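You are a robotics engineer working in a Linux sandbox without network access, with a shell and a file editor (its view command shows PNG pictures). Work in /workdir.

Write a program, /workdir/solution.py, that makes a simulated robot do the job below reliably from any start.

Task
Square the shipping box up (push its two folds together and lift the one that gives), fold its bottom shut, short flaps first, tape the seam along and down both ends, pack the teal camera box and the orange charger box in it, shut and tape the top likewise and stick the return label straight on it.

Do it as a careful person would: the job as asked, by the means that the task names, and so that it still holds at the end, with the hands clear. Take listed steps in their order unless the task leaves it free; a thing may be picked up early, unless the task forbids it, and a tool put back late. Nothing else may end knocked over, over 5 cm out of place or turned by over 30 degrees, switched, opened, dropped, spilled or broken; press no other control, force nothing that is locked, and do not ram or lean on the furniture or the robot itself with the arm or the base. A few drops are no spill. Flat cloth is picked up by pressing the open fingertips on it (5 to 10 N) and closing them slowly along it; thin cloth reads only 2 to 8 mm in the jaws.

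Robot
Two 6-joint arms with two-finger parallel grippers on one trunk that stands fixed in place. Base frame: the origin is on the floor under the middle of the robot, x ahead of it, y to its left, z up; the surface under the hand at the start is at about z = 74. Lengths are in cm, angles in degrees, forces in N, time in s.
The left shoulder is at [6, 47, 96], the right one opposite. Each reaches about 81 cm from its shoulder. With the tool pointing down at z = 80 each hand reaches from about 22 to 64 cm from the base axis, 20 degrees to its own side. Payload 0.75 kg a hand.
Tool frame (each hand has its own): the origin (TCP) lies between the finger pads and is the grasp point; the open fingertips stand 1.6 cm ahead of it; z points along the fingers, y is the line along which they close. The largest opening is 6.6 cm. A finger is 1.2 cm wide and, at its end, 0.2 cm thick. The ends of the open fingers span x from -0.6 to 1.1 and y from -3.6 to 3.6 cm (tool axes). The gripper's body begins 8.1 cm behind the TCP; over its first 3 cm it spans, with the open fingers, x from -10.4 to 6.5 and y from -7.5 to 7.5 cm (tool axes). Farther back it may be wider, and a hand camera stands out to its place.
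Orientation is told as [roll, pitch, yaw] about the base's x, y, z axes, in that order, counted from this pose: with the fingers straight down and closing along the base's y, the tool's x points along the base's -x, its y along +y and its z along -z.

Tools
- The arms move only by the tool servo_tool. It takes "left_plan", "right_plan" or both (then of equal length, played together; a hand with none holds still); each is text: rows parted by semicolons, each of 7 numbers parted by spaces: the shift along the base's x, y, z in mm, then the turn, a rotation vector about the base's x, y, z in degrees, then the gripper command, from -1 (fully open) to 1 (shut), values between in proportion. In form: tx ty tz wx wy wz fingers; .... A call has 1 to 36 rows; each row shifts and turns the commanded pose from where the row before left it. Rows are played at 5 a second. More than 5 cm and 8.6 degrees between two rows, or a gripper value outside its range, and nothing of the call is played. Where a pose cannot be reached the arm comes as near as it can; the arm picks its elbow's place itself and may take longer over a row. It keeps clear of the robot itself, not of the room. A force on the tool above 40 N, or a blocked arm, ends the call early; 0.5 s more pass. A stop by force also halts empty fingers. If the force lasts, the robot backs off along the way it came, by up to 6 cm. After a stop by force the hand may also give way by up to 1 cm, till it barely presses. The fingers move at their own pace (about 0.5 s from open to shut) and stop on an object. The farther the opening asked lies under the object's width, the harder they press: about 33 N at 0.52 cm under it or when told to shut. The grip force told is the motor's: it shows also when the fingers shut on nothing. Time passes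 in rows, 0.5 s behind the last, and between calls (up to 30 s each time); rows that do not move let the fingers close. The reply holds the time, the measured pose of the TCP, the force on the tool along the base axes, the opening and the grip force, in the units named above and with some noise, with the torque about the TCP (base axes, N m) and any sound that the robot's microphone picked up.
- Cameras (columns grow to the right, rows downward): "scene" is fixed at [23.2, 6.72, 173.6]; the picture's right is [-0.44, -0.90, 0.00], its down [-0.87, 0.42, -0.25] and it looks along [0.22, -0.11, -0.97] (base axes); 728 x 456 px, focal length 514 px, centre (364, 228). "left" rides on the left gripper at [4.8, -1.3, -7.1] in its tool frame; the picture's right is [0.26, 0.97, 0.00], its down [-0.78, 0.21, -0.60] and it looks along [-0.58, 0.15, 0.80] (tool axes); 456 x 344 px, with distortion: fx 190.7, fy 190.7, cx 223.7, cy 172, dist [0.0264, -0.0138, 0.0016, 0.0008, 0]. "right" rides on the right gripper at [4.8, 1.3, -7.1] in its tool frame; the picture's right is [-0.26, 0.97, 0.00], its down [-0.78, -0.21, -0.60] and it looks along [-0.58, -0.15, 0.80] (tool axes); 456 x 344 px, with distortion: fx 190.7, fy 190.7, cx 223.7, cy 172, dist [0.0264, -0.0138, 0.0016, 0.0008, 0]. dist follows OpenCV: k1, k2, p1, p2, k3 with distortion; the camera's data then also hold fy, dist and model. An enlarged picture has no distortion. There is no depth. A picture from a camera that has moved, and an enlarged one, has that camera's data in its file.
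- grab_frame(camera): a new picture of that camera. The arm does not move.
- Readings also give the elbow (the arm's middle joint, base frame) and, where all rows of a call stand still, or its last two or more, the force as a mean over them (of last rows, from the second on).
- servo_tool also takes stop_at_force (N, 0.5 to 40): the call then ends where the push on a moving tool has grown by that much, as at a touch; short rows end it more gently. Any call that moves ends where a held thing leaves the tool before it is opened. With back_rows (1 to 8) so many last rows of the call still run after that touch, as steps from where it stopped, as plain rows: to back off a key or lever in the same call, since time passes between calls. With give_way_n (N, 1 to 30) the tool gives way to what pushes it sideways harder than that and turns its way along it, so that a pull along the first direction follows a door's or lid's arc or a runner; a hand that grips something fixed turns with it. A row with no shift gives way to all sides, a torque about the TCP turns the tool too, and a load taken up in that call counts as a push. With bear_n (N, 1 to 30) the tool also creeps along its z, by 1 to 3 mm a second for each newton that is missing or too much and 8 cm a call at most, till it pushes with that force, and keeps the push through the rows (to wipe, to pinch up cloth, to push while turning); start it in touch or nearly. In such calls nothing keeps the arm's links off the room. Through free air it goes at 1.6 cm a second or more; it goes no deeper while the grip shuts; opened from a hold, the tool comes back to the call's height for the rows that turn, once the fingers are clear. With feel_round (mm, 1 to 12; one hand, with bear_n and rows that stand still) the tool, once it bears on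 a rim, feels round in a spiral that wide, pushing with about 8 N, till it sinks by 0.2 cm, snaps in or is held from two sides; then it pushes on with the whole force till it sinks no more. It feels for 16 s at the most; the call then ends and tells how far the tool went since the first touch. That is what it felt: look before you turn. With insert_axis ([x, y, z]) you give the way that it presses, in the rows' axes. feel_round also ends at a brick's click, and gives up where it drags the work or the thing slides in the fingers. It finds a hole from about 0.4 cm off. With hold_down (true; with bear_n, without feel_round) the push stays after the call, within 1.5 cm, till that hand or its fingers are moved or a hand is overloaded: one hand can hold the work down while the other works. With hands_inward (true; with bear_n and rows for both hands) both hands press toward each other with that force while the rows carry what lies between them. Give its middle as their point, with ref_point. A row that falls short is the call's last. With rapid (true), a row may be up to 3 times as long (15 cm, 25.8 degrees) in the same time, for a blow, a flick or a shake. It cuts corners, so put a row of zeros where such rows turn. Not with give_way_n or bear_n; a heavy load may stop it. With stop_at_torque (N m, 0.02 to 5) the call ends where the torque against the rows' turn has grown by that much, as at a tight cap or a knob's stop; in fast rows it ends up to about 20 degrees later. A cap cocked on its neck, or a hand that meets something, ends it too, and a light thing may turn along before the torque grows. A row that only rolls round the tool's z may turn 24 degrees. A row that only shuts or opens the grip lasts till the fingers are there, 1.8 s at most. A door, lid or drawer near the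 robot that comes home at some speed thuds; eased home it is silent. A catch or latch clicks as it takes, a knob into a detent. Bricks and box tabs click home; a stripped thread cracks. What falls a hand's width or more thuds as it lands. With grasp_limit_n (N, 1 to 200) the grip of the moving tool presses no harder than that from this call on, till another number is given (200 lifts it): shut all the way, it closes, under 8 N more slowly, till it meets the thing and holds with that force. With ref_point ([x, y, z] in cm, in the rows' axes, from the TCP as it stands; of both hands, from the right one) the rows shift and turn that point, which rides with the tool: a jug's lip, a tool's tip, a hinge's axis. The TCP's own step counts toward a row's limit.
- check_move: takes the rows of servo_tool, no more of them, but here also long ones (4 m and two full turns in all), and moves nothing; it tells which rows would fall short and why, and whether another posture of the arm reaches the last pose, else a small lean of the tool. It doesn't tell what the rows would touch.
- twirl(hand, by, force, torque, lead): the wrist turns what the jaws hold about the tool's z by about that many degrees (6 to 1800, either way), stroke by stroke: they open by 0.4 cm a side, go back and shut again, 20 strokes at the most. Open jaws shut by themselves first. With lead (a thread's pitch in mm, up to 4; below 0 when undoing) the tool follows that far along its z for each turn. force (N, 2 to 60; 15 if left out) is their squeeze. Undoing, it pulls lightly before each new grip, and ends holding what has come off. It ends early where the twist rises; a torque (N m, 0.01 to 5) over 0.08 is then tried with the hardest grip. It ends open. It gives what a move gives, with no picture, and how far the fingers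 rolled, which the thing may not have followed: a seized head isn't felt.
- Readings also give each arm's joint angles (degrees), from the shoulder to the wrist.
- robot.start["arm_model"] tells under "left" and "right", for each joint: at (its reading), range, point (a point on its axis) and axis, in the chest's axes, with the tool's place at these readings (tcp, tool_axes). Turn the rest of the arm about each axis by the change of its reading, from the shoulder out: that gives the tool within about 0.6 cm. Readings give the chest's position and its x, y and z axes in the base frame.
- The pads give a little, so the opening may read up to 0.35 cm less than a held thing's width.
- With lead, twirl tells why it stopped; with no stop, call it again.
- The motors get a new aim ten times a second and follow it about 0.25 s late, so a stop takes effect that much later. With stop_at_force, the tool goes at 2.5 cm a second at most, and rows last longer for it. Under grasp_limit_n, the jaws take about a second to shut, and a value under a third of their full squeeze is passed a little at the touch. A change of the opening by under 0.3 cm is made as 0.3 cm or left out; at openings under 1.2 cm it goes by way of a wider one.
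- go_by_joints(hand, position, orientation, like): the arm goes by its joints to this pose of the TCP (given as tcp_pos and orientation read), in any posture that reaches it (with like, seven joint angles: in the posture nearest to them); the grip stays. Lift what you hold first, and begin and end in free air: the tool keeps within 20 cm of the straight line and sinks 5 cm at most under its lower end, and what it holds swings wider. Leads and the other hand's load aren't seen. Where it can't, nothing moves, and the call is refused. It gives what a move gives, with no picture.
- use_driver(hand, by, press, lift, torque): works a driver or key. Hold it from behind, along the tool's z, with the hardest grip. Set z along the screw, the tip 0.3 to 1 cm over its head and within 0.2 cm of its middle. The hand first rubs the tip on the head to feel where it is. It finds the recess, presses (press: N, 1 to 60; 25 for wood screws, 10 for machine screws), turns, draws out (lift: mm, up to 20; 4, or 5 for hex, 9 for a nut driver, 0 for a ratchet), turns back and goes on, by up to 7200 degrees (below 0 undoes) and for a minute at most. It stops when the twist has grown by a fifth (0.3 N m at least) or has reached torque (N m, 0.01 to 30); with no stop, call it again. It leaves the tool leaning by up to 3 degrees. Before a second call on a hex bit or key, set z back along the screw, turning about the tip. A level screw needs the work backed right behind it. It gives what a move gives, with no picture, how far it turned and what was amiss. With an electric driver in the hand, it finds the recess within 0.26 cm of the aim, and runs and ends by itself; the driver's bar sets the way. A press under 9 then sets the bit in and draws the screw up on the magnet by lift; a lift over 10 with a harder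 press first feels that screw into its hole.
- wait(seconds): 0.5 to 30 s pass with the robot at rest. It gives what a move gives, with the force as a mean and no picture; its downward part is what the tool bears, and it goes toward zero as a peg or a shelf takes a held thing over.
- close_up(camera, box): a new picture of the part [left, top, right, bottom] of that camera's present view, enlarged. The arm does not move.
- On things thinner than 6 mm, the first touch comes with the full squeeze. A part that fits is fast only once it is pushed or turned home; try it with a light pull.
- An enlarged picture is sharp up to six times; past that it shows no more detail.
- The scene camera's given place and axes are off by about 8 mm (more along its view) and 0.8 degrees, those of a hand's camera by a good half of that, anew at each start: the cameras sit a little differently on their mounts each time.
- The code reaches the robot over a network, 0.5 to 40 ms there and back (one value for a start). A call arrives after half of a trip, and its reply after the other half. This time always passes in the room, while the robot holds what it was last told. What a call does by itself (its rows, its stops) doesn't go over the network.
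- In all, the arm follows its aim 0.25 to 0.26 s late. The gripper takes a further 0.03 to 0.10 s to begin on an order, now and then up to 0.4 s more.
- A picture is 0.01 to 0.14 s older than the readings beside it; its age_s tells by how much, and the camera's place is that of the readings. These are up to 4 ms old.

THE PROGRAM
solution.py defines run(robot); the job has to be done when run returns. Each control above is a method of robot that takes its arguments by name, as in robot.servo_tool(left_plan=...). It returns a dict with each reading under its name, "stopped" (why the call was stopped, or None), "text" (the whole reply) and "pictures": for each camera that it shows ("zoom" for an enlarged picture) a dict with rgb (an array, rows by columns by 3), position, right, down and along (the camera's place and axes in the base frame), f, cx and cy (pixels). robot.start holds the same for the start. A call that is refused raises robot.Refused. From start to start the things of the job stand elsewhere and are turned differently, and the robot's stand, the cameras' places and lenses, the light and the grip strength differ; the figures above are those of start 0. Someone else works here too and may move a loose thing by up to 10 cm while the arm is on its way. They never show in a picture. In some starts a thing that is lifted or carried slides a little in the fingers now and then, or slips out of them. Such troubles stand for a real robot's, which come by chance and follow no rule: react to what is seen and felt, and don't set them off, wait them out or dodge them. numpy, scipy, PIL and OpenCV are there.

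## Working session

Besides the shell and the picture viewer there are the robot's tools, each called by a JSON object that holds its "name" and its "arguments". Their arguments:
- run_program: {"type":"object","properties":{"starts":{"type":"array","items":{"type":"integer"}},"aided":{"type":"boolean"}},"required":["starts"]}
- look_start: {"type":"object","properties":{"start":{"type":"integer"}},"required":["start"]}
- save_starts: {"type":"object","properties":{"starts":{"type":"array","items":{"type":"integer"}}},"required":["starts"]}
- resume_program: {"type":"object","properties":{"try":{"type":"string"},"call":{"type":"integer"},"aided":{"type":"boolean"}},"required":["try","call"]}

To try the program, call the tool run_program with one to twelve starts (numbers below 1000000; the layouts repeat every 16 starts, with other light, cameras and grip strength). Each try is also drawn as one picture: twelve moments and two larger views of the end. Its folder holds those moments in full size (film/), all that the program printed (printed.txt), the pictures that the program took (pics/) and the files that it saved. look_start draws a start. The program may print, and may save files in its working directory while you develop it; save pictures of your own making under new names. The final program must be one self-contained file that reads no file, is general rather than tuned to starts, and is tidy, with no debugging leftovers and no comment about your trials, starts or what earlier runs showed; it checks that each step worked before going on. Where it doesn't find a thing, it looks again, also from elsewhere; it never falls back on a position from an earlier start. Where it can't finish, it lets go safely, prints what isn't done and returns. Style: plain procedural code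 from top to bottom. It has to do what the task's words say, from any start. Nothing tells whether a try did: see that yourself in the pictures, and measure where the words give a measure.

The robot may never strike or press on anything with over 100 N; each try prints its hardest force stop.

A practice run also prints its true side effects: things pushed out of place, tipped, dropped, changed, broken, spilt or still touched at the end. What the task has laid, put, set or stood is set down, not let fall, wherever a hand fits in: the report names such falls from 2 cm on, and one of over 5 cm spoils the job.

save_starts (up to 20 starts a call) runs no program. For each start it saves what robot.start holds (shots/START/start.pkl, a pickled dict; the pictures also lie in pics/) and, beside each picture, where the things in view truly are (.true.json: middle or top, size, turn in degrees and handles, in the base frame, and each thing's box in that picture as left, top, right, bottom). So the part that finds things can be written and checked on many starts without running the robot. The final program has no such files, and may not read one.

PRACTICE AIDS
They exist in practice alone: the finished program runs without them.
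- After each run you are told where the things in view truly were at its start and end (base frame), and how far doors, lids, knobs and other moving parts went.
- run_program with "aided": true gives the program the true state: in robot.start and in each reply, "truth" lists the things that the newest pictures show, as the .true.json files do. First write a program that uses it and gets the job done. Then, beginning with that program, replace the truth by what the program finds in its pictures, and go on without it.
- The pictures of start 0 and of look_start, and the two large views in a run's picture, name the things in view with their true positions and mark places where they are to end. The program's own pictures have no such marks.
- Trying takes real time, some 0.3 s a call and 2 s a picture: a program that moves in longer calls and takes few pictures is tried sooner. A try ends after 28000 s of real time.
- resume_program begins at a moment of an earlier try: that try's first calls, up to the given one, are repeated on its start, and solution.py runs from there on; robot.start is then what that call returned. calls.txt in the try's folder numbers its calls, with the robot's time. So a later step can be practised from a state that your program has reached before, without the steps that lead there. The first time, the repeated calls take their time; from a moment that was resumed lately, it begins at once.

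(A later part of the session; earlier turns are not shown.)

```bash
cd /workdir; ./bk f; wc -l dev/*.py; cat dev/steps.py
```

```text
     2 dev/all.py
   410 dev/core.py
   114 dev/dbg.py
    17 dev/e1.py
    15 dev/e10.py
    26 dev/e11.py
    18 dev/e12.py
    35 dev/e13.py
    10 dev/e14.py
    50 dev/e15.py
    17 dev/e16.py
    11 dev/e17.py
    20 dev/e18.py
     9 dev/e19.py
    15 dev/e2.py
     6 dev/e20.py
     4 dev/e21.py
    16 dev/e22.py
     4 dev/e23.py
     4 dev/e24.py
    17 dev/e25.py
    39 dev/e26.py
     7 dev/e27.py
     5 dev/e28.py
    18 dev/e29.py
    24 dev/e3.py
     8 dev/e30.py
    17 dev/e31.py
    10 dev/e32.py
    12 dev/e33.py
     5 dev/e34.py
    13 dev/e35.py
     9 dev/e36.py
    11 dev/e37.py
    13 dev/e38.py
    18 dev/e39.py
    15 dev/e4.py
    22 dev/e40.py
    14 dev/e41.py
    14 dev/e42.py
    19 dev/e43.py
    11 dev/e44.py
    20 dev/e45.py
    12 dev/e46.py
    20 dev/e47.py
    11 dev/e48.py
    22 dev/e49.py
    18 dev/e5.py
    17 dev/e6.py
    19 dev/e7.py
    21 dev/e8.py
    19 dev/e9.py
   209 dev/fit.py
    18 dev/gunlib.py
   232 dev/job.py
   187 dev/lib0.py
     2 dev/once.py
    31 dev/order.py
    15 dev/ov.py
   277 dev/see.py
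     6 dev/st.py
   706 dev/steps.py
   467 dev/steps_old.py
    38 dev/stub.py
     9 dev/sub.py
    82 dev/t_ba.py
    23 dev/t_ba2.py
    17 dev/t_ba3.py
    73 dev/t_cal.py
    19 dev/t_cal2.py
    21 dev/t_cal3.py
    15 dev/t_cov.py
    39 dev/t_design.py
    31 dev/t_design2.py
    12 dev/t_e.py
    18 dev/t_edge.py
    20 dev/t_fit.py
     8 dev/t_fk.py
    10 dev/t_flat.py
    33 dev/t_gun.py
    30 dev/t_gun2.py
    19 dev/t_gun3.py
    22 dev/t_gun4.py
    18 dev/t_gun5.py
    23 dev/t_gun6.py
    32 dev/t_gunfit.py
    21 dev/t_in.py
    19 dev/t_in2.py
    22 dev/t_lay.py
     9 dev/t_mem.py
    22 dev/t_pin.py
    11 dev/t_pl.py
    28 dev/t_reach.py
    10 dev/t_roll.py
    20 dev/t_room.py
    11 dev/t_stiff.py
    18 dev/t_things.py
    12 dev/t_tilt.py
    13 dev/t_top.py
    15 dev/t_top2.py
    15 dev/t_v1.py
    12 dev/t_v2.py
     6 dev/t_v3.py
     9 dev/t_v4.py
     8 dev/t_v5.py
    33 dev/t_v6.py
     6 dev/t_v7.py
    11 dev/t_wall.py
    13 dev/t_z.py
    33 dev/truecam.py
   185 dev/vision.py
    24 dev/vt.py
  4651 total
TAKE, GRASP = turn(Y, 97), turn(Y, 94)      # the tool's axes in those of the tape gun: as it lies, as it hangs
HOLD = np.array([.8, -1.7, -6.5])           # the TCP in the gun's axes
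NOSE = GRASP.T @ ([0, -5, 14] - HOLD)       # the gun's roller in the tool's axes
CARD = (.1, .6)                             # what a pinched flap reads in the jaws


# ---------------------------------------------------------------- choosing poses

def lean(toward, degrees):
    """The way the fingers point when they lean by so much from straight down toward this level direction."""
    return toward * sin(degrees) - Z * cos(degrees)


def leeway(pos, axes, *things):
    """How far the open hand stays from these things."""
    points = pos + OUTLINE @ axes.T
    return min(np.maximum(apart(points, name), points[:, 2] - S['table'] - HEIGHTS[name]).min() for name in things)


def merit(hand, way, enough=5):
    """How well a hand gets through these poses, by the slack of its joints and by how far it stays from the feeder and the gun."""
    return min(posture(hand, way)[1], enough) + 5 * min(2.5, *(leeway(*place[:2], LABEL, GUN) for place in way))


def either_roll(hand, tips, z, **side):
    """Of the two ways to roll the tool about z, the one that suits these fingertip places better."""
    axes = tool(z, **side)
    return max((axes, axes @ np.diag([-1, -1, 1])),
               key=lambda a: min(posture(hand, [(at_tip(t, a), a) for t in tips])[1], 15) - 20 * a[2, 0])


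def rectangle(length, width, z):
    """Points round the rim of a level rectangle."""
    return [(i * length / 4, j * width / 4, z) for i in range(-2, 3) for j in range(-2, 3) if 2 in (abs(i), abs(j))]


def way_of_box(to, yaw):
    """A function for the standing box's place and own x axis at each part of its way there, bowed to pass the label's feeder."""
    c, u, _ = frame()
    spin, away = wrap(yaw - bearing(u)), unit((c + to) / 2 - S['at'][LABEL][0])

    def at(part, bow):
        return c + (to - c) * part + 4 * part * (1 - part) * bow * away, turn(Z, spin * part) @ u

    def room(bow):
        return min(apart(place + np.array(rectangle(22.4, 16.4, 0)) @ [along, np.cross(along, Z), Z], LABEL).min()
                   for place, along in (at(part, bow) for part in np.linspace(0, 1, 9)))
    bow = max(range(7), key=lambda bow: min(room(bow), 2) - .05 * bow)
    return lambda part: at(part, bow)


# ---------------------------------------------------------------- squaring the box

def drag_flat(to, yaw):
    """Press on the flat box with both hands and slide it to its place; the left hand stays on it.

    Where that hand doesn't reach the middle of the upper wall, it makes do with a nearer spot; tells whether it did reach."""
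    c, u, v = frame()
    spin = turn(Z, wrap(yaw - bearing(u)))

    def pressing(hand, spot, toward, slant):
        axes = either_roll(hand, [c + spot, to + spin @ spot], lean(toward, slant), y=np.cross(toward, Z))
        return [(at_tip(place + m @ spot + up * Z, m @ axes), m @ axes)
                for place, m, up in ((c, np.eye(3), 10), (c, np.eye(3), 1.2), (to, spin, 1.2))]
    inward = unit((to - S['shoulder']['left']) * [1, 1, 0])
    choices = [pressing('left', spot, toward, 40) for spot, toward in ((-u, -u), (-u, inward), (7 * u - 2 * v, inward), (9 * u - 9 * v, inward))]
    ways = dict(left=max(choices, key=lambda way: min(posture('left', way)[1], 5)), right=pressing('right', 2 * v - 20 * u, u, 15))
    ready(**ways)
    still_there(BOX)
    move(**{hand: [(way[1][0] + 4 * Z, None, OPEN), (way[1][0] + 1.2 * Z,)] for hand, way in ways.items()}, step=2)
    heights = {hand: touch(hand)[2] for hand in HANDS}
    ends = {hand: np.append(way[2][0][:2], heights[hand]) for hand, way in ways.items()}
    move(**{hand: [(None, None, None, -8 * Z), (ends[hand], way[2][1])] for hand, way in ways.items()}, step=1.2, twist=3)
    for _ in range(3):
        lags = {hand: (ends[hand] - pose(hand)[0]) * [1, 1, 0] for hand in HANDS}
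        if max(map(np.linalg.norm, lags.values())) > .5:
            move(**{hand: [(S['goal'][hand][0] + .8 * lags[hand],)] for hand in HANDS}, step=.5)
    move(**{hand: [((S['goal'][hand][0] + ends[hand]) / 2,)] for hand in HANDS})
    S['at'][BOX] = to, yaw
    go('right', push=FREE)
    move(right=[(S['goal']['right'][0] + 10 * Z,)], left=[(None, None, None, -20 * Z)])
    return ways['left'] is choices[0]


def bend_back_flap():
    """Wedge a finger under the upper long flap on the robot's side and bend it back till it stands up by itself."""
    c, u, v = frame()
    edge, hinge = c - 16 * u - 13.1 * v, c - 16 * u - 5.1 * v + .9 * Z

    def wedging(point, slant):
        axes = tool(lean(v, slant), x=-u)
        return at_tip(point, axes) + 3.3 * axes[:, 1] * np.sign(axes[2, 1]), axes
    slant = max(range(50, 21, -4), key=lambda slant: min(posture('right', [wedging(edge - 1.2 * v + up * Z, slant) for up in (6, -.4)])[1], 3))
    at, axes = lambda point: wedging(point, slant)[0], wedging(edge, slant)[1]
    ready(right=[(at(edge - 8 * u + 15 * Z), axes), (at(edge), axes), (at(edge + 12 * v + 6 * Z), axes)])
    move(right=[(at(edge - 1.2 * v + 6 * Z), None, OPEN), (at(edge - 1.2 * v + 1.2 * Z),)], step=2)
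    down = touch('right')
    off = Z * (down - at(edge))[2]
    go('right', down + .8 * Z)
    for ahead in (0, .6, 1.2, 1.8, 2.3):
        creep('right', down + .42 * Z + ahead * v, Z)
    move(right=[(down + .9 * Z + 2.3 * v,), (down + Z + 3.7 * v,)], step=.3)
    arc = lambda a: at(hinge + 6 * (Z * sin(a) - v * cos(a))) + off
    move(right=[(arc(a),) for a in range(10, 161, 10)], step=1.1)
    call('wait', seconds=3)
    move(right=[(arc(a),) for a in (140, 120, 100, 80)] + [(arc(60) - 3 * v,), (arc(60) - 3 * v + 6 * Z,)], step=2)
    move(left=[(None, None, None, FREE), (S['goal']['left'][0] + 10 * Z + 6 * u,)])
    S['box']['flaps'] = (0, 0, -88, 0)


def pinning(c, u, v):
    """The poses in which the right fingertips come down on the lower long flap of the flat box, leant well back."""
    pin = c - 8.8 * u - 8.3 * v
    ways = [[(at_tip(pin + off, axes), axes) for off in (13 * Z - 2.5 * v, 5 * Z - 2.2 * v, 1.6 * Z, .4 * Z)]
            for aside, slant in ((.3, 42), (.6, 42), (1, 46), (1, 42), (1.5, 42), (1, 36), (1.5, 35), (2.2, 40), (1.5, 28))
            for axes in [tool(lean(unit(v + aside * u), slant), x=-u)]]
    return max(ways, key=lambda way: min(posture('right', way)[1], 4))[:3]


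def crack_walls():
    """Pin the lower flap and lift the upper wall by its flap, so that the stiff new creases give."""
    c, u, v = frame()
    pin, hold = pinning(c, u, v), c - 7 * u - 5.4 * v + 6.8 * Z
    lifted = lambda a: hold + 16 * (u * (1 - cos(a)) + Z * sin(a))
    grasp = max(([(hold - 7 * axes[:, 2], axes), (hold, axes), (lifted(45), axes)]
                 for slant in (45, 52, 59) for axes in [either_roll('left', [hold], lean(-u, slant), y=v)]),
                key=lambda way: min(posture('left', way)[1], 4))
    axes = grasp[0][1]

    def toward_flap(part, back):
        aslant = turn(np.cross(v, axes[:, 2]), part * np.clip(.5 * (90 + long_flaps()['left']), 0, 13)) @ axes
        return hold - (9.6 + back) * axes[:, 2] + 9.6 * aslant[:, 2], aslant
    ready(right=pin, left=grasp)
    still_there(BOX)
    move(right=[(None, None, SHUT), *pin[1:]], step=2)
    touch('right')
    go('right', push=-20 * Z)
    move(left=[(*toward_flap(1, 6), gap(6)), toward_flap(1, 0), toward_flap(.4, 0)], step=1.5, twist=4)
    pinch('left', *CARD, 'the flap')
    move(left=[(lifted(a), axes) for a in (0, 5, 10, 20, 30, 45)], step=1.2)
    pinch('left', *CARD, 'the flap')
    go('right', push=FREE)
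    move(right=[(S['goal']['right'][0] + Z,), (S['goal']['right'][0] - 4 * v + 5 * Z,)], step=2)
    move(left=[(lifted(a),) for a in (30, 20, 12)], step=1.5)
    set_grip('left', OPEN)
    move(left=[(S['goal']['left'][0] - 9 * axes[:, 2],)], right=[(S['goal']['right'][0] + 6 * Z,)])
    S['box']['wall'] = 10


def on_fold(knee, u, a, side, forked):
    """The right hand's pose on the rising fold, with the walls at angle a: forked over it, or behind it with the fingers' edges."""
    along = u * cos(a) - Z * sin(a)
    corner = knee - 16 * along - .45 * (u * sin(a) + Z * cos(a))
    if forked:
        tilt = 27 if a <= 90 else math.degrees(math.asin(.42 * sin(a)))
        axes = tool(lean(u, tilt), x=side * np.cross(u, Z))
        tip = corner + 2.5 * (axes[:, 2] if a < 90 - tilt else along) + 3.3 * (u * cos(tilt) + Z * sin(tilt))
    else:
        axes = tool(lean(u, np.interp(a, (10, 45, 90), (20, -2, -24))), x=side * u)
        tip = corner + 2.2 * axes[:, 2] - (.85 * side + .25) * axes[:, 0]
    return at_tip(tip + max(S['table'] + .4 - tip[2], 0) * Z, axes), axes


def push_folds():
    """Push the box's two folds together, so that the right one rises: up to square, or if it is half up, so far past that it stays."""
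    c, u, v = frame()
    forked, first = S['box']['wall'] > 27, max(S['box']['wall'] - 4, 6)
    angles = [first] + [a for a in range(16, 107 if forked else 80, 9) if a > first]
    slid = lambda a: (0 if forked else -5) * u * (cos(first) - cos(a))
    shove = lambda a: min(a / 4, 6) * unit((22 + 16 * cos(a)) * u - 16 * sin(a) * Z)
    shoving = lambda a, side, off=0.: on_fold(c - 11 * u + .35 * Z + slid(a) + off, u, a, side, forked)

    def stopping(a, side, off=0.):
        axes = tool(lean(unit(.15 * v - u), np.interp(a, (50, 106), (28, 49))), x=side * v)
        return at_tip(c + 11.2 * u + slid(a) + off, axes), axes
    rights = {side: [shoving(first, side, off) for off in (12 * Z - 3 * u, Z - 2 * u)]
              + [shoving(a, side) for a in (*angles, 131 if forked else 79)] for side in (-1, 1)}
    lefts = {side: [stopping(first, side, 16 * Z + 4 * u)] + [stopping(a, side) for a in angles] for side in (-1, 1)}
    right, left = (max(ways, key=lambda side: merit(hand, ways[side], 4)) for hand, ways in (('right', rights), ('left', lefts)))
    ready(right=rights[right], left=lefts[left])
    still_there(BOX)
    move(left=[(*stopping(first, left, 1.5 * u + 8 * Z), SHUT), stopping(first, left, 1.5 * u + 1.2 * Z)],
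         right=[(*shoving(first, right, 5 * Z - 3 * u), OPEN if forked else gap(5)), shoving(first, right, 2 * Z - 2 * u)], step=2)
    low = ((touch('left') - stopping(first, left)[0])[2] + (0 if forked else .25)) * Z
    go('right', *shoving(first, right, float(forked) * Z - 2 * u))
    for k in range(0, len(angles), 3):
        move(right=[(*shoving(a, right), None, shove(a)) for a in angles[k:k + 3]],
             left=[(*stopping(a, left, low), None, -(shove(a) @ u) * u - forked * Z) for a in angles[k:k + 3]], step=1.)
    S['at'][BOX], S['box']['wall'] = (c + slid(79), bearing(u)), 78 if forked else 38
    away = [(None, None, None, FREE), stopping(angles[-1], left, 3 * u + 7 * Z), stopping(70, left, 16 * u + 14 * Z)]
    if forked:
        go('right', push=2 * u - 8 * Z)
        move(left=away)
        move(right=[(*shoving(a, right), None, u - 6 * Z) for a in (115, 124, 131)], step=1.)
    call('wait', seconds=25 if forked else 5)
    move(right=[(*shoving(a, right), None, FREE) for a in (range(120, 60, -10) if forked else range(70, 19, -10))], step=1.5)
    move(right=[(S['goal']['right'][0] + 8 * Z - 4 * u,)], left=None if forked else away)


# ---------------------------------------------------------------- moving the open box

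def stand_up(to, yaw):
    """Pinch the right short flap of the lying box and roll the box onto its far end."""
    c, u, v = frame()
    spin, wall = wrap(yaw - bearing(u)), S['box']['wall']
    hold, heel = c - 10.8 * u - 10.2 * v + 11 * (Z * sin(wall) - u * cos(wall)), c + 13.1 * v - 8 * u * cos(wall)

    def rolled(axes, a, up=0.):
        m = turn(Z, spin * a / 90) @ turn(u, a)
        return heel + (to - 8 * heading(yaw - 90) - heel) * a / 90 + up * Z + m @ (hold - heel), m @ axes

    def way(axes):
        return [(hold - 7 * axes[:, 2] + 6 * Z - 8 * u, axes), (hold - 6 * axes[:, 2], axes)] + [rolled(axes, a, 1.) for a in range(0, 91, 10)]
    axes = max((turn(v, (90 - wall) * part) @ tool(lean(v, slant), x=-Z) for part in (1, .6, .2) for slant in (60, 56, 52, 48, 44)),
               key=lambda axes: min(posture('right', way(axes))[1], 6))
    ready(right=way(axes))
    still_there(BOX)
    move(right=[(hold - 6 * axes[:, 2], None, OPEN), (hold,)], step=2)
    pinch('right', *CARD, 'the short flap')
    move(right=way(axes)[2:], step=1.5, twist=4)
    S['at'][BOX], S['box']['rim'] = (to, yaw), ON_FLAPS
    move(right=[rolled(axes, 90, -.2)], step=.4)
    set_grip('right', gap(4))
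    pos, axes = S['goal']['right']
    go('right', pos + 6 * Z, leaning('right', pos + 6 * Z + TIP * axes[:, 2], axes))


def carry(to, yaw):
    """Pinch the right short flap of the empty, open box and stand the box elsewhere."""
< truncated lines 344-506 >
...hand], 3))]
            for hand in HANDS}, step=.6, twist=4)
    S['box']['flaps'] = (rest['right'], S['box']['flaps'][1], rest['left'], S['box']['flaps'][3])
    move(**{hand: [(None, None, gap(4.5))] * 3 + [at(hand, rest[hand], 7)] for hand in HANDS}, step=2)


def on_long_flap(hand, c, u, rim, a, off=0.):
    """The pose and push of a hand whose shut fingertips bear on its long flap at angle a, or stand off it."""
    out = SIDE[hand] * np.cross(u, Z)
    axes = tool(lean(unit(-out - .1 * u), np.interp(a, (-45, 40), (75, 55))), x=-Z)
    radius = np.interp(a, (-40, 0, 40, 90), (6.2, 6.8, 6.4, 5.7) if hand == 'left' else (6.2, 6.5, 5.7, 4.3))
    outer = out * cos(a) + Z * sin(a)
    along = np.interp(a, (30, 80), (2, 5.5 if hand == 'left' else 0))
    tip = c + along * u + 8.2 * out + rim * Z + radius * (Z * cos(a) - out * sin(a)) + (np.interp(a, (40, 90), (.4, .75)) + off) * outer
    return at_tip(tip, axes), axes, None, -outer * (0 if off else np.interp(a, (-40, 0, 80, 90), (1, 2, 4, 6 if rim > UPRIGHT else 10)))


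def push_long_flap(hand, rest):
    """Push a long flap down from where it rests, and stay on it."""
    c, u, v = frame()
    at = lambda a, off=0.: on_long_flap(hand, c, u, S['box']['rim'], a, off)
    way = [at(a) for a in (*np.arange(rest, 85, 10), 90)]
    ready(**{hand: [(at(rest, 5)[0] + 5 * Z + 3 * SIDE[hand] * v, way[0][1]), *way]})
    move(**{hand: [(*at(rest, 4)[:2], SHUT), at(rest, 1)]}, step=1.5)
    for part in filter(None, (way[:4], way[4:])):
        move(**{hand: part}, step=.5)


def hold_seam():
    """Move the left fingertips onto the seam, where they hold both long flaps, and take the right hand away."""
    S['box']['flaps'] = CLOSED
    c, u, v = frame()
    for _ in range(3):
        here, spot = S['goal']['left'][0], on_long_flap('left', c, u, S['box']['rim'], 90)[0] - 4.2 * v
        if abs((spot - here) @ v) > .7:
            move(left=[(here + 1.1 * Z, None, None, FREE), (spot + 1.1 * Z,), (spot, None, None, -5 * Z)], step=.5)
            c, u, v = follow(BOX, 'scene')
    here = S['goal']['right'][0]
    move(right=[(here + .7 * Z - v, None, None, FREE), (here + 3 * Z - 4 * v,), (here + 10 * Z - 8 * v,)], step=1.5)
    go('left', push=-10 * Z)


def shut_bottom(to, yaw):
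    """Crease the long flaps of the light, empty box, and fold them one after the other while the other hand holds it."""
    rests, most, pinched = long_flaps(), dict(right=55, left=-5), {}
    if rests['left'] < 0:
        at = pinch_long_flaps(most, to, yaw)
        for hand, far in most.items():
            move(**{hand: [at(hand, a) for a in np.linspace(rests[hand], far, 7)]}, step=.6, twist=4)
            call('wait', seconds=10 if hand == 'right' else 1)
            rests[hand] = .55 * far + .45 * rests[hand]
            pinched[hand] = min(rests[hand], 10)
            move(**{hand: [(*at(hand, pinched[hand]), None, -5 * Z if hand == 'right' else FREE)]}, step=1.5, twist=5)
    for hand in HANDS:
        if pinched:
            move(**{hand: [(None, None, None, FREE), *[(None, None, gap(4.5))] * 3, at(hand, pinched[hand], 7)]}, step=1.5)
        push_long_flap(hand, min(rests[hand], 25))
    hold_seam()


def shut_top():
    """Fold the short flaps in, and the right long flap onto the one that the left hand holds; then the left long flap."""
    rests = long_flaps()
    if rests['right'] < 35:
        fold_short_flaps(True)
    push_long_flap('right', rests['right'])
    if not parked('left'):
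        pos, axes = S['goal']['left']
        move(left=[(None, None, None, FREE), (pos - 5 * axes[:, 2] + Z,), (pos - 12 * axes[:, 2] + 4 * Z,)], step=1.)
    push_long_flap('left', rests['left'])
    hold_seam()


# ---------------------------------------------------------------- taping

def gun_axes(m, psi):
    """The gun's axes when it is drawn along m with its nose sloping down and back by psi."""
    return tool(-m * cos(psi) - Z * sin(psi), y=-m * sin(psi) + Z * cos(psi))


def raising(g, yaw):
    """The hand's poses in which it raises the gun, lying at g, over its nose till it hangs."""
    g, lying = g + 2.9 * Z, tool(heading(yaw), y=heading(yaw + 90))
    nose = np.array([[x, -5 + 1.3 * sin(k), 14 + 1.3 * cos(k)] for x in (2.9, -2.5) for k in range(0, 360, 30)])
    foot, way = g + lying @ [0, -5, 14], []
    for part in np.linspace(0, 1, 11):
        _, axes = between((g, lying), (g, gun_axes(frame()[1], 75)), part)
        pos = foot - 12 * part * X + max(-42 - foot[1], 0) * part ** 2 * Y + axes @ (HOLD - [0, -5, 14])
        pos[2] = S['table'] - ((nose - HOLD) @ axes[2]).min() + .2 * part
        way.append((pos, axes @ TAKE))
    return way


def take_gun():
    """Grip the lying gun by its handle and raise it."""
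    way = raising(*S['at'][GUN])
    start, axes = way[0]
    ready(right=[(start + 12 * Z, axes), *way])
    still_there(GUN, 'scene', 'right')
    move(right=[(start - 5 * axes[:, 2], None, OPEN), (start,)], step=1.5)
    pinch('right', 1.8, 2.8, 'the tape gun')
    S['held']['right'], S['home'] = GUN, [now - strayed for now, strayed in zip(S['at'][GUN], S['strayed'])]
    for part in (way[:3], way[3:6], way[6:]):
        move(right=part, step=1.2, twist=4)
    S['load']['right'] = (5.5, GRASP.T @ -HOLD, NOSE)
    shift('right', 12 * Z, step=1.5)


def return_gun():
    """Lay the gun down in its own place, the way that it was raised."""
    way, up = raising(*S['home']), S['goal']['right'][0] + 2.5 * Z
    pos, axes = way[-1]
    move(right=[(up, None, None, FREE), (up - max(up[1] + 32, 0) * Y,), (pos + 8 * Z, axes), (pos + 1.5 * Z,)], step=2, twist=5)
    S['load']['right'] = EMPTY
    move(right=way[::-1], step=1.2, twist=4)
    set_grip('right', OPEN)
    S['at'][S['held'].pop('right')] = tuple(S['home'])
    shift('right', 12 * Z)


def use_gun(work):
    """Take the tape gun, do this work with it, and lay it back in its place; gives what the work gives, or 0."""
    for _ in range(3):
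        see_gun()
        done = 0
        try:
            take_gun()
            done = work()
        except Amiss as trouble:
            print('Trouble:', trouble)
        if S['home'] and opening('right') > 1:
            return_gun()
        else:
            let_go('right')
        if S['home']:
            see_gun()
            return done
    raise Amiss('the tape gun cannot be taken')


def tape_seam():
    """Draw the gun up the far wall, along the seam and down the near wall; gives 1 if the tape ran all the way,
    and a half if only its last centimetres are in doubt.

    The roller presses on a wall when the hand is rolled on past the gun's slope, so that the handle wedges in the jaws.
    Running tape is heard to rip every other centimetre, and to snap where it breaks off."""
    (c, m, v), rim, aim, steer = frame(), S['box']['rim'] + .2, 0., 0.

    def at(s, z, psi, push=FREE, cant=0.):
        axes = gun_axes(m, psi) @ GRASP
        return c + s * m + steer * v + (rim + z) * Z - axes @ NOSE, axes @ turn(Z, cant), None, push

    def roller():
        pos, axes = pose('right')
        gaping = max(opening('right') - width, 0)
        torque = (axes.T @ S['now']['right_wrist_torque'])[2]
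        return np.array([m, v, Z]) @ (pos + axes @ turn(Z, math.copysign(gaping * (50 - 31 * gaping), torque)) @ NOSE - c - rim * Z)

    def draw(*way, step=.4):
        nonlocal steer
        before = len(S['heard'])
        move(right=[at(*place) for place in way], step=step, twist=3)
        steer = np.clip(steer + .5 * (aim - roller()[1]), aim - 2, aim + 2)
        return S['heard'][before:]

    def on_wall(side, z, cant, psi=None):
        return draw((-12.65 * side, z, psi or 57 + 21 * side, 4.5 * side * m, side * cant))

    def wedge(side, depths, first=0.):
        """Go up and down a wall, rolling the hand on till the tape runs; gives the roll that keeps it running, or None."""
        for k, cant in enumerate(np.arange(first, max(most, first + 4), 3.5)):
            if 'rip' in on_wall(side, depths[k % 2], cant):
                return cant + 3
        return None
    pos, axes = at(-14.8, -3.7, 78)[:2]
    move(right=[(pos - 14 * v, axes), (pos,)], step=1.5, twist=4)
    width, most = opening('right'), np.interp(S['now']['right_grasp_force'], (18, 33), (29, 15))
    for aim in (0, 1.4, -1.4):
        steer = aim
        draw((-14.3, -3.7, 78))
        draw((-13.2, -2.8, 78))
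        cant = wedge(1, (-4.8, -2.6))
        if cant:
            break
        draw((-12.65, -3.7, 78), (-14.3, -3.7, 78))
    else:
        return 0
    far = ''.join(on_wall(1, z, cant + k) for k, z in enumerate((-5.2, -3, -1.2, .2))).split('snap')[-1]
    S['heard'] = ''
    draw((-12.65, .4, 78, 3 * m))
    edge = roller()[0] + 1.3
    for high in (3.6, 4.4, 5.2):
        draw((edge - 1.3, high, 78, m), (edge + 2.2, high, 78))
        if roller()[0] > edge + .7:
            break
    draw((edge + 2.2, 2, 78), (edge + 2.2, 2, 78, -7 * Z))
    for ahead, push in ((5, 8), (1.8, 9.5), (4.6, 10.5), (1.8, 11.5)):
        draw((edge + ahead, 2, 78, -push * Z))
        if 'rip' in S['heard']:
            break
    held = S['goal']['left'][0]
    aside = held + (5.7 - (held - c) @ v) * v
    if np.linalg.norm(aside - held) > 2:
        move(left=[(None, None, None, FREE), (held + 1.7 * Z,), (aside + 1.7 * Z,), (aside,), (None, None, None, -8 * Z)], step=.7)
    for s, psi in ((-2, 72), (1, 66), (3.5, 60), (5.7, 53), (7.7, 46), (9.5, 38)):
        draw((s, min(roller()[2] - .15, 2), psi, -7.5 * Z), step=.5)
    level = roller()[2]
    for s in np.arange(10.1, 15.7, .6):
        draw((s, min(level, 2), 38, -7 * Z))
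        if roller()[2] < level - .8:
            break
    go('left', push=-11 * Z)
    draw((14, -1.5, 36), (13.2, -1.5, 36))
    cant, top = wedge(-1, (-2.6, -1.2)), S['heard']
    deep = cant and wedge(-1, (-5.2, -2.4), cant)
    for psi in range(36, 73, 6):
        if on_wall(-1, -5.2, (deep or most) - 2, psi).endswith('snap'):
            break
    move(right=[at(12.65, -5.2, psi), at(14.5, -5.2, psi), at(14.5, 5, 62)], step=1.)
    whole = far.count('rip') >= 2 and top.count('rip') >= 8 and 'snap' not in top and bool(cant)
    return whole * (1 if deep else .5)


# ---------------------------------------------------------------- the small boxes

def holding_item(name, place, along, tilt, up=0., cant=0.):
    """The left hand's pose on a small box that stands at this place, with the hand's camera toward along."""
    pos = place + np.interp(tilt, (24, 44), (0, 2.2)) * along + (SIZES[name][2] - .3 + up) * Z
    axes = turn(along, cant) @ tool(lean(-along, tilt), x=along)
    return pos, leaning('left', pos + TIP * axes[:, 2], axes, 12 if up > 8 else 3)


def move_item(name, tilts, lift, drop):
    """Take a small box by its long sides, lift it so high, and set it down by the way that drop gives for the hand's tilt."""
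    place, along, _ = frame(name)
    _, width, height = SIZES[name]
    ways = [[holding_item(name, place, side * along, tilt, up) for up in (9, 0, lift)] + drop(tilt) for tilt in tilts for side in (1, -1)]
    way = max(ways, key=lambda way: min(posture('left', way)[1], 15) - 60 * abs(way[1][1][2, 1])
              + 15 * min(leeway(*way[1], *(HEIGHTS.keys() - {name})), 1.2))
    ready(left=way)
    move(left=[(way[1][0] + 4.5 * Z, way[1][1], OPEN)], step=2)
    still_there(name, 'scene', 'left')
    move(left=way[1:2], step=.8)
    pinch('left', height - .6, width + .3, 'the ' + name)
    S['held']['left'] = name
    move(left=[(way[1][0] + 3 * Z,), *way[2:4]], step=2, twist=6)
    move(left=way[4:-1], step=1.2)
    go('left', way[-1][0] + Z, way[-1][1], step=.7)
    touch('left', reach=3)
    set_grip('left', gap(width + .8))
    S['at'][S['held'].pop('left')] = np.append(way[-1][0][:2], S['table']), bearing(way[-1][1][:, 1]) + 90
    move(left=way[-2:2:-1], step=1.5)


def set_aside(name, to, yaw):
    move_item(name, (14, 24, 34, 44), 10, lambda tilt: [holding_item(name, to, heading(yaw), tilt, up) for up in (10, 3, 0)])


def pack(name, slot, height):
    """Set a small box down crosswise in the shipping box, so far along from its middle and so high over its floor.

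    Near the wall the hand is canted away from it."""
    (c, u, v), cant = frame(), 13 * (slot > 3.5)
    way = [holding_item(name, c + s * u - v + FLOOR * Z, v, 14, up + 2.5 * sin(cant), cant)
           for s, up in ((slot / 2, 19), (slot / 2, 12), (slot / 2, height + 5), (slot, height + 5), (slot, height))]
    move_item(name, (14,), 19, lambda tilt: way)


# ---------------------------------------------------------------- the label

def holding_label(tip, along, tilt, roll):
    """The left hand's pose with its fingertips at tip on a label that leaves them toward along, sloping down by tilt."""
    ahead = along * cos(tilt) - Z * sin(tilt)
    normal = along * sin(tilt) + Z * cos(tilt)
    axes = tool(turn(normal, -24) @ ahead, y=roll * normal)
    return at_tip(tip, axes), axes


def take_label():
    """Pinch the label where it overhangs the feeder and peel it off; gives the hand's roll."""
    (g, along, _), (c, u, v) = frame(LABEL), frame()
    tab = g + 7.5 * Z - 4.1 * along
    ways = {roll: [holding_label(tab - back * along + up * Z, along, 25, roll) for back, up in ((7, 8), (4, 0), (0, 0), (1, 4.5), (2, 10), (6, 16))]
            + [holding_label(c + 2 * u - 4 * v + up * Z, -u, tilt, roll) for up, tilt in ((23, 25), (13, 40))] for roll in (1, -1)}
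    roll = max(ways, key=lambda roll: posture('left', ways[roll])[1])
    way = ways[roll]
    ready(left=way)
    move(left=[(*way[1], gap(3.5))], step=2)
    still_there(LABEL, 'scene', 'left')
    move(left=[way[2]], step=.6)
    set_grip('left', SHUT, 4)
    move(left=way[3:6], step=.7)
    return roll


def stick_label(roll):
    """Lay the label on the right long flap, far end first, pin it there, let go of it and pat it down."""
    c, u, v = frame()
    middle, axes = c + (UPRIGHT + .2) * Z - 4.2 * v, tool(lean(unit(v + .3 * u), 35), x=-Z)
    held = lambda s, up, tilt=40: holding_label(middle + s * u + up * Z, -u, tilt, roll)
    on = lambda s, across, up=0., push=0.: (at_tip(middle + s * u + across * v + (up + .2) * Z, axes), axes, SHUT, -push * Z)
    ready(right=[on(-4, -6, 12), on(-5, 0), on(5, 0)])
    move(left=[held(1.2, 12, 25)], step=1.5, twist=4)
    if label_waits():
        raise Amiss('the label has not come off its feeder')
    move(left=[held(1.2, 6.3, 28), held(2, 5, 30), held(2.7, 3.7, 35), held(3.3, 2.5)], step=.4, twist=2)
    move(right=[on(-4.3, 0, 2), on(-4.3, 0), on(-4.3, 0, 0, 5)], step=1)
    set_grip('left', gap(1.5))
    move(left=[held(7, 3.5), held(11, 8)], step=.5)
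    park('left')
    move(right=[on(-4.3, 0), on(-4.3, 0, 1.5)], step=.7)
    for across in (0, 2.3, -2.3):
        move(right=[on(s, across, up, push) for s in np.linspace(-4.6, 4.6, 3 if across else 5)
                    for up, push in ((1.5, 0), (0, 0), (0, 8), (0, 8), (0, 8), (0, 0), (1.5, 0))], step=.8)
    shift('right', 8 * Z - 5 * v)
```

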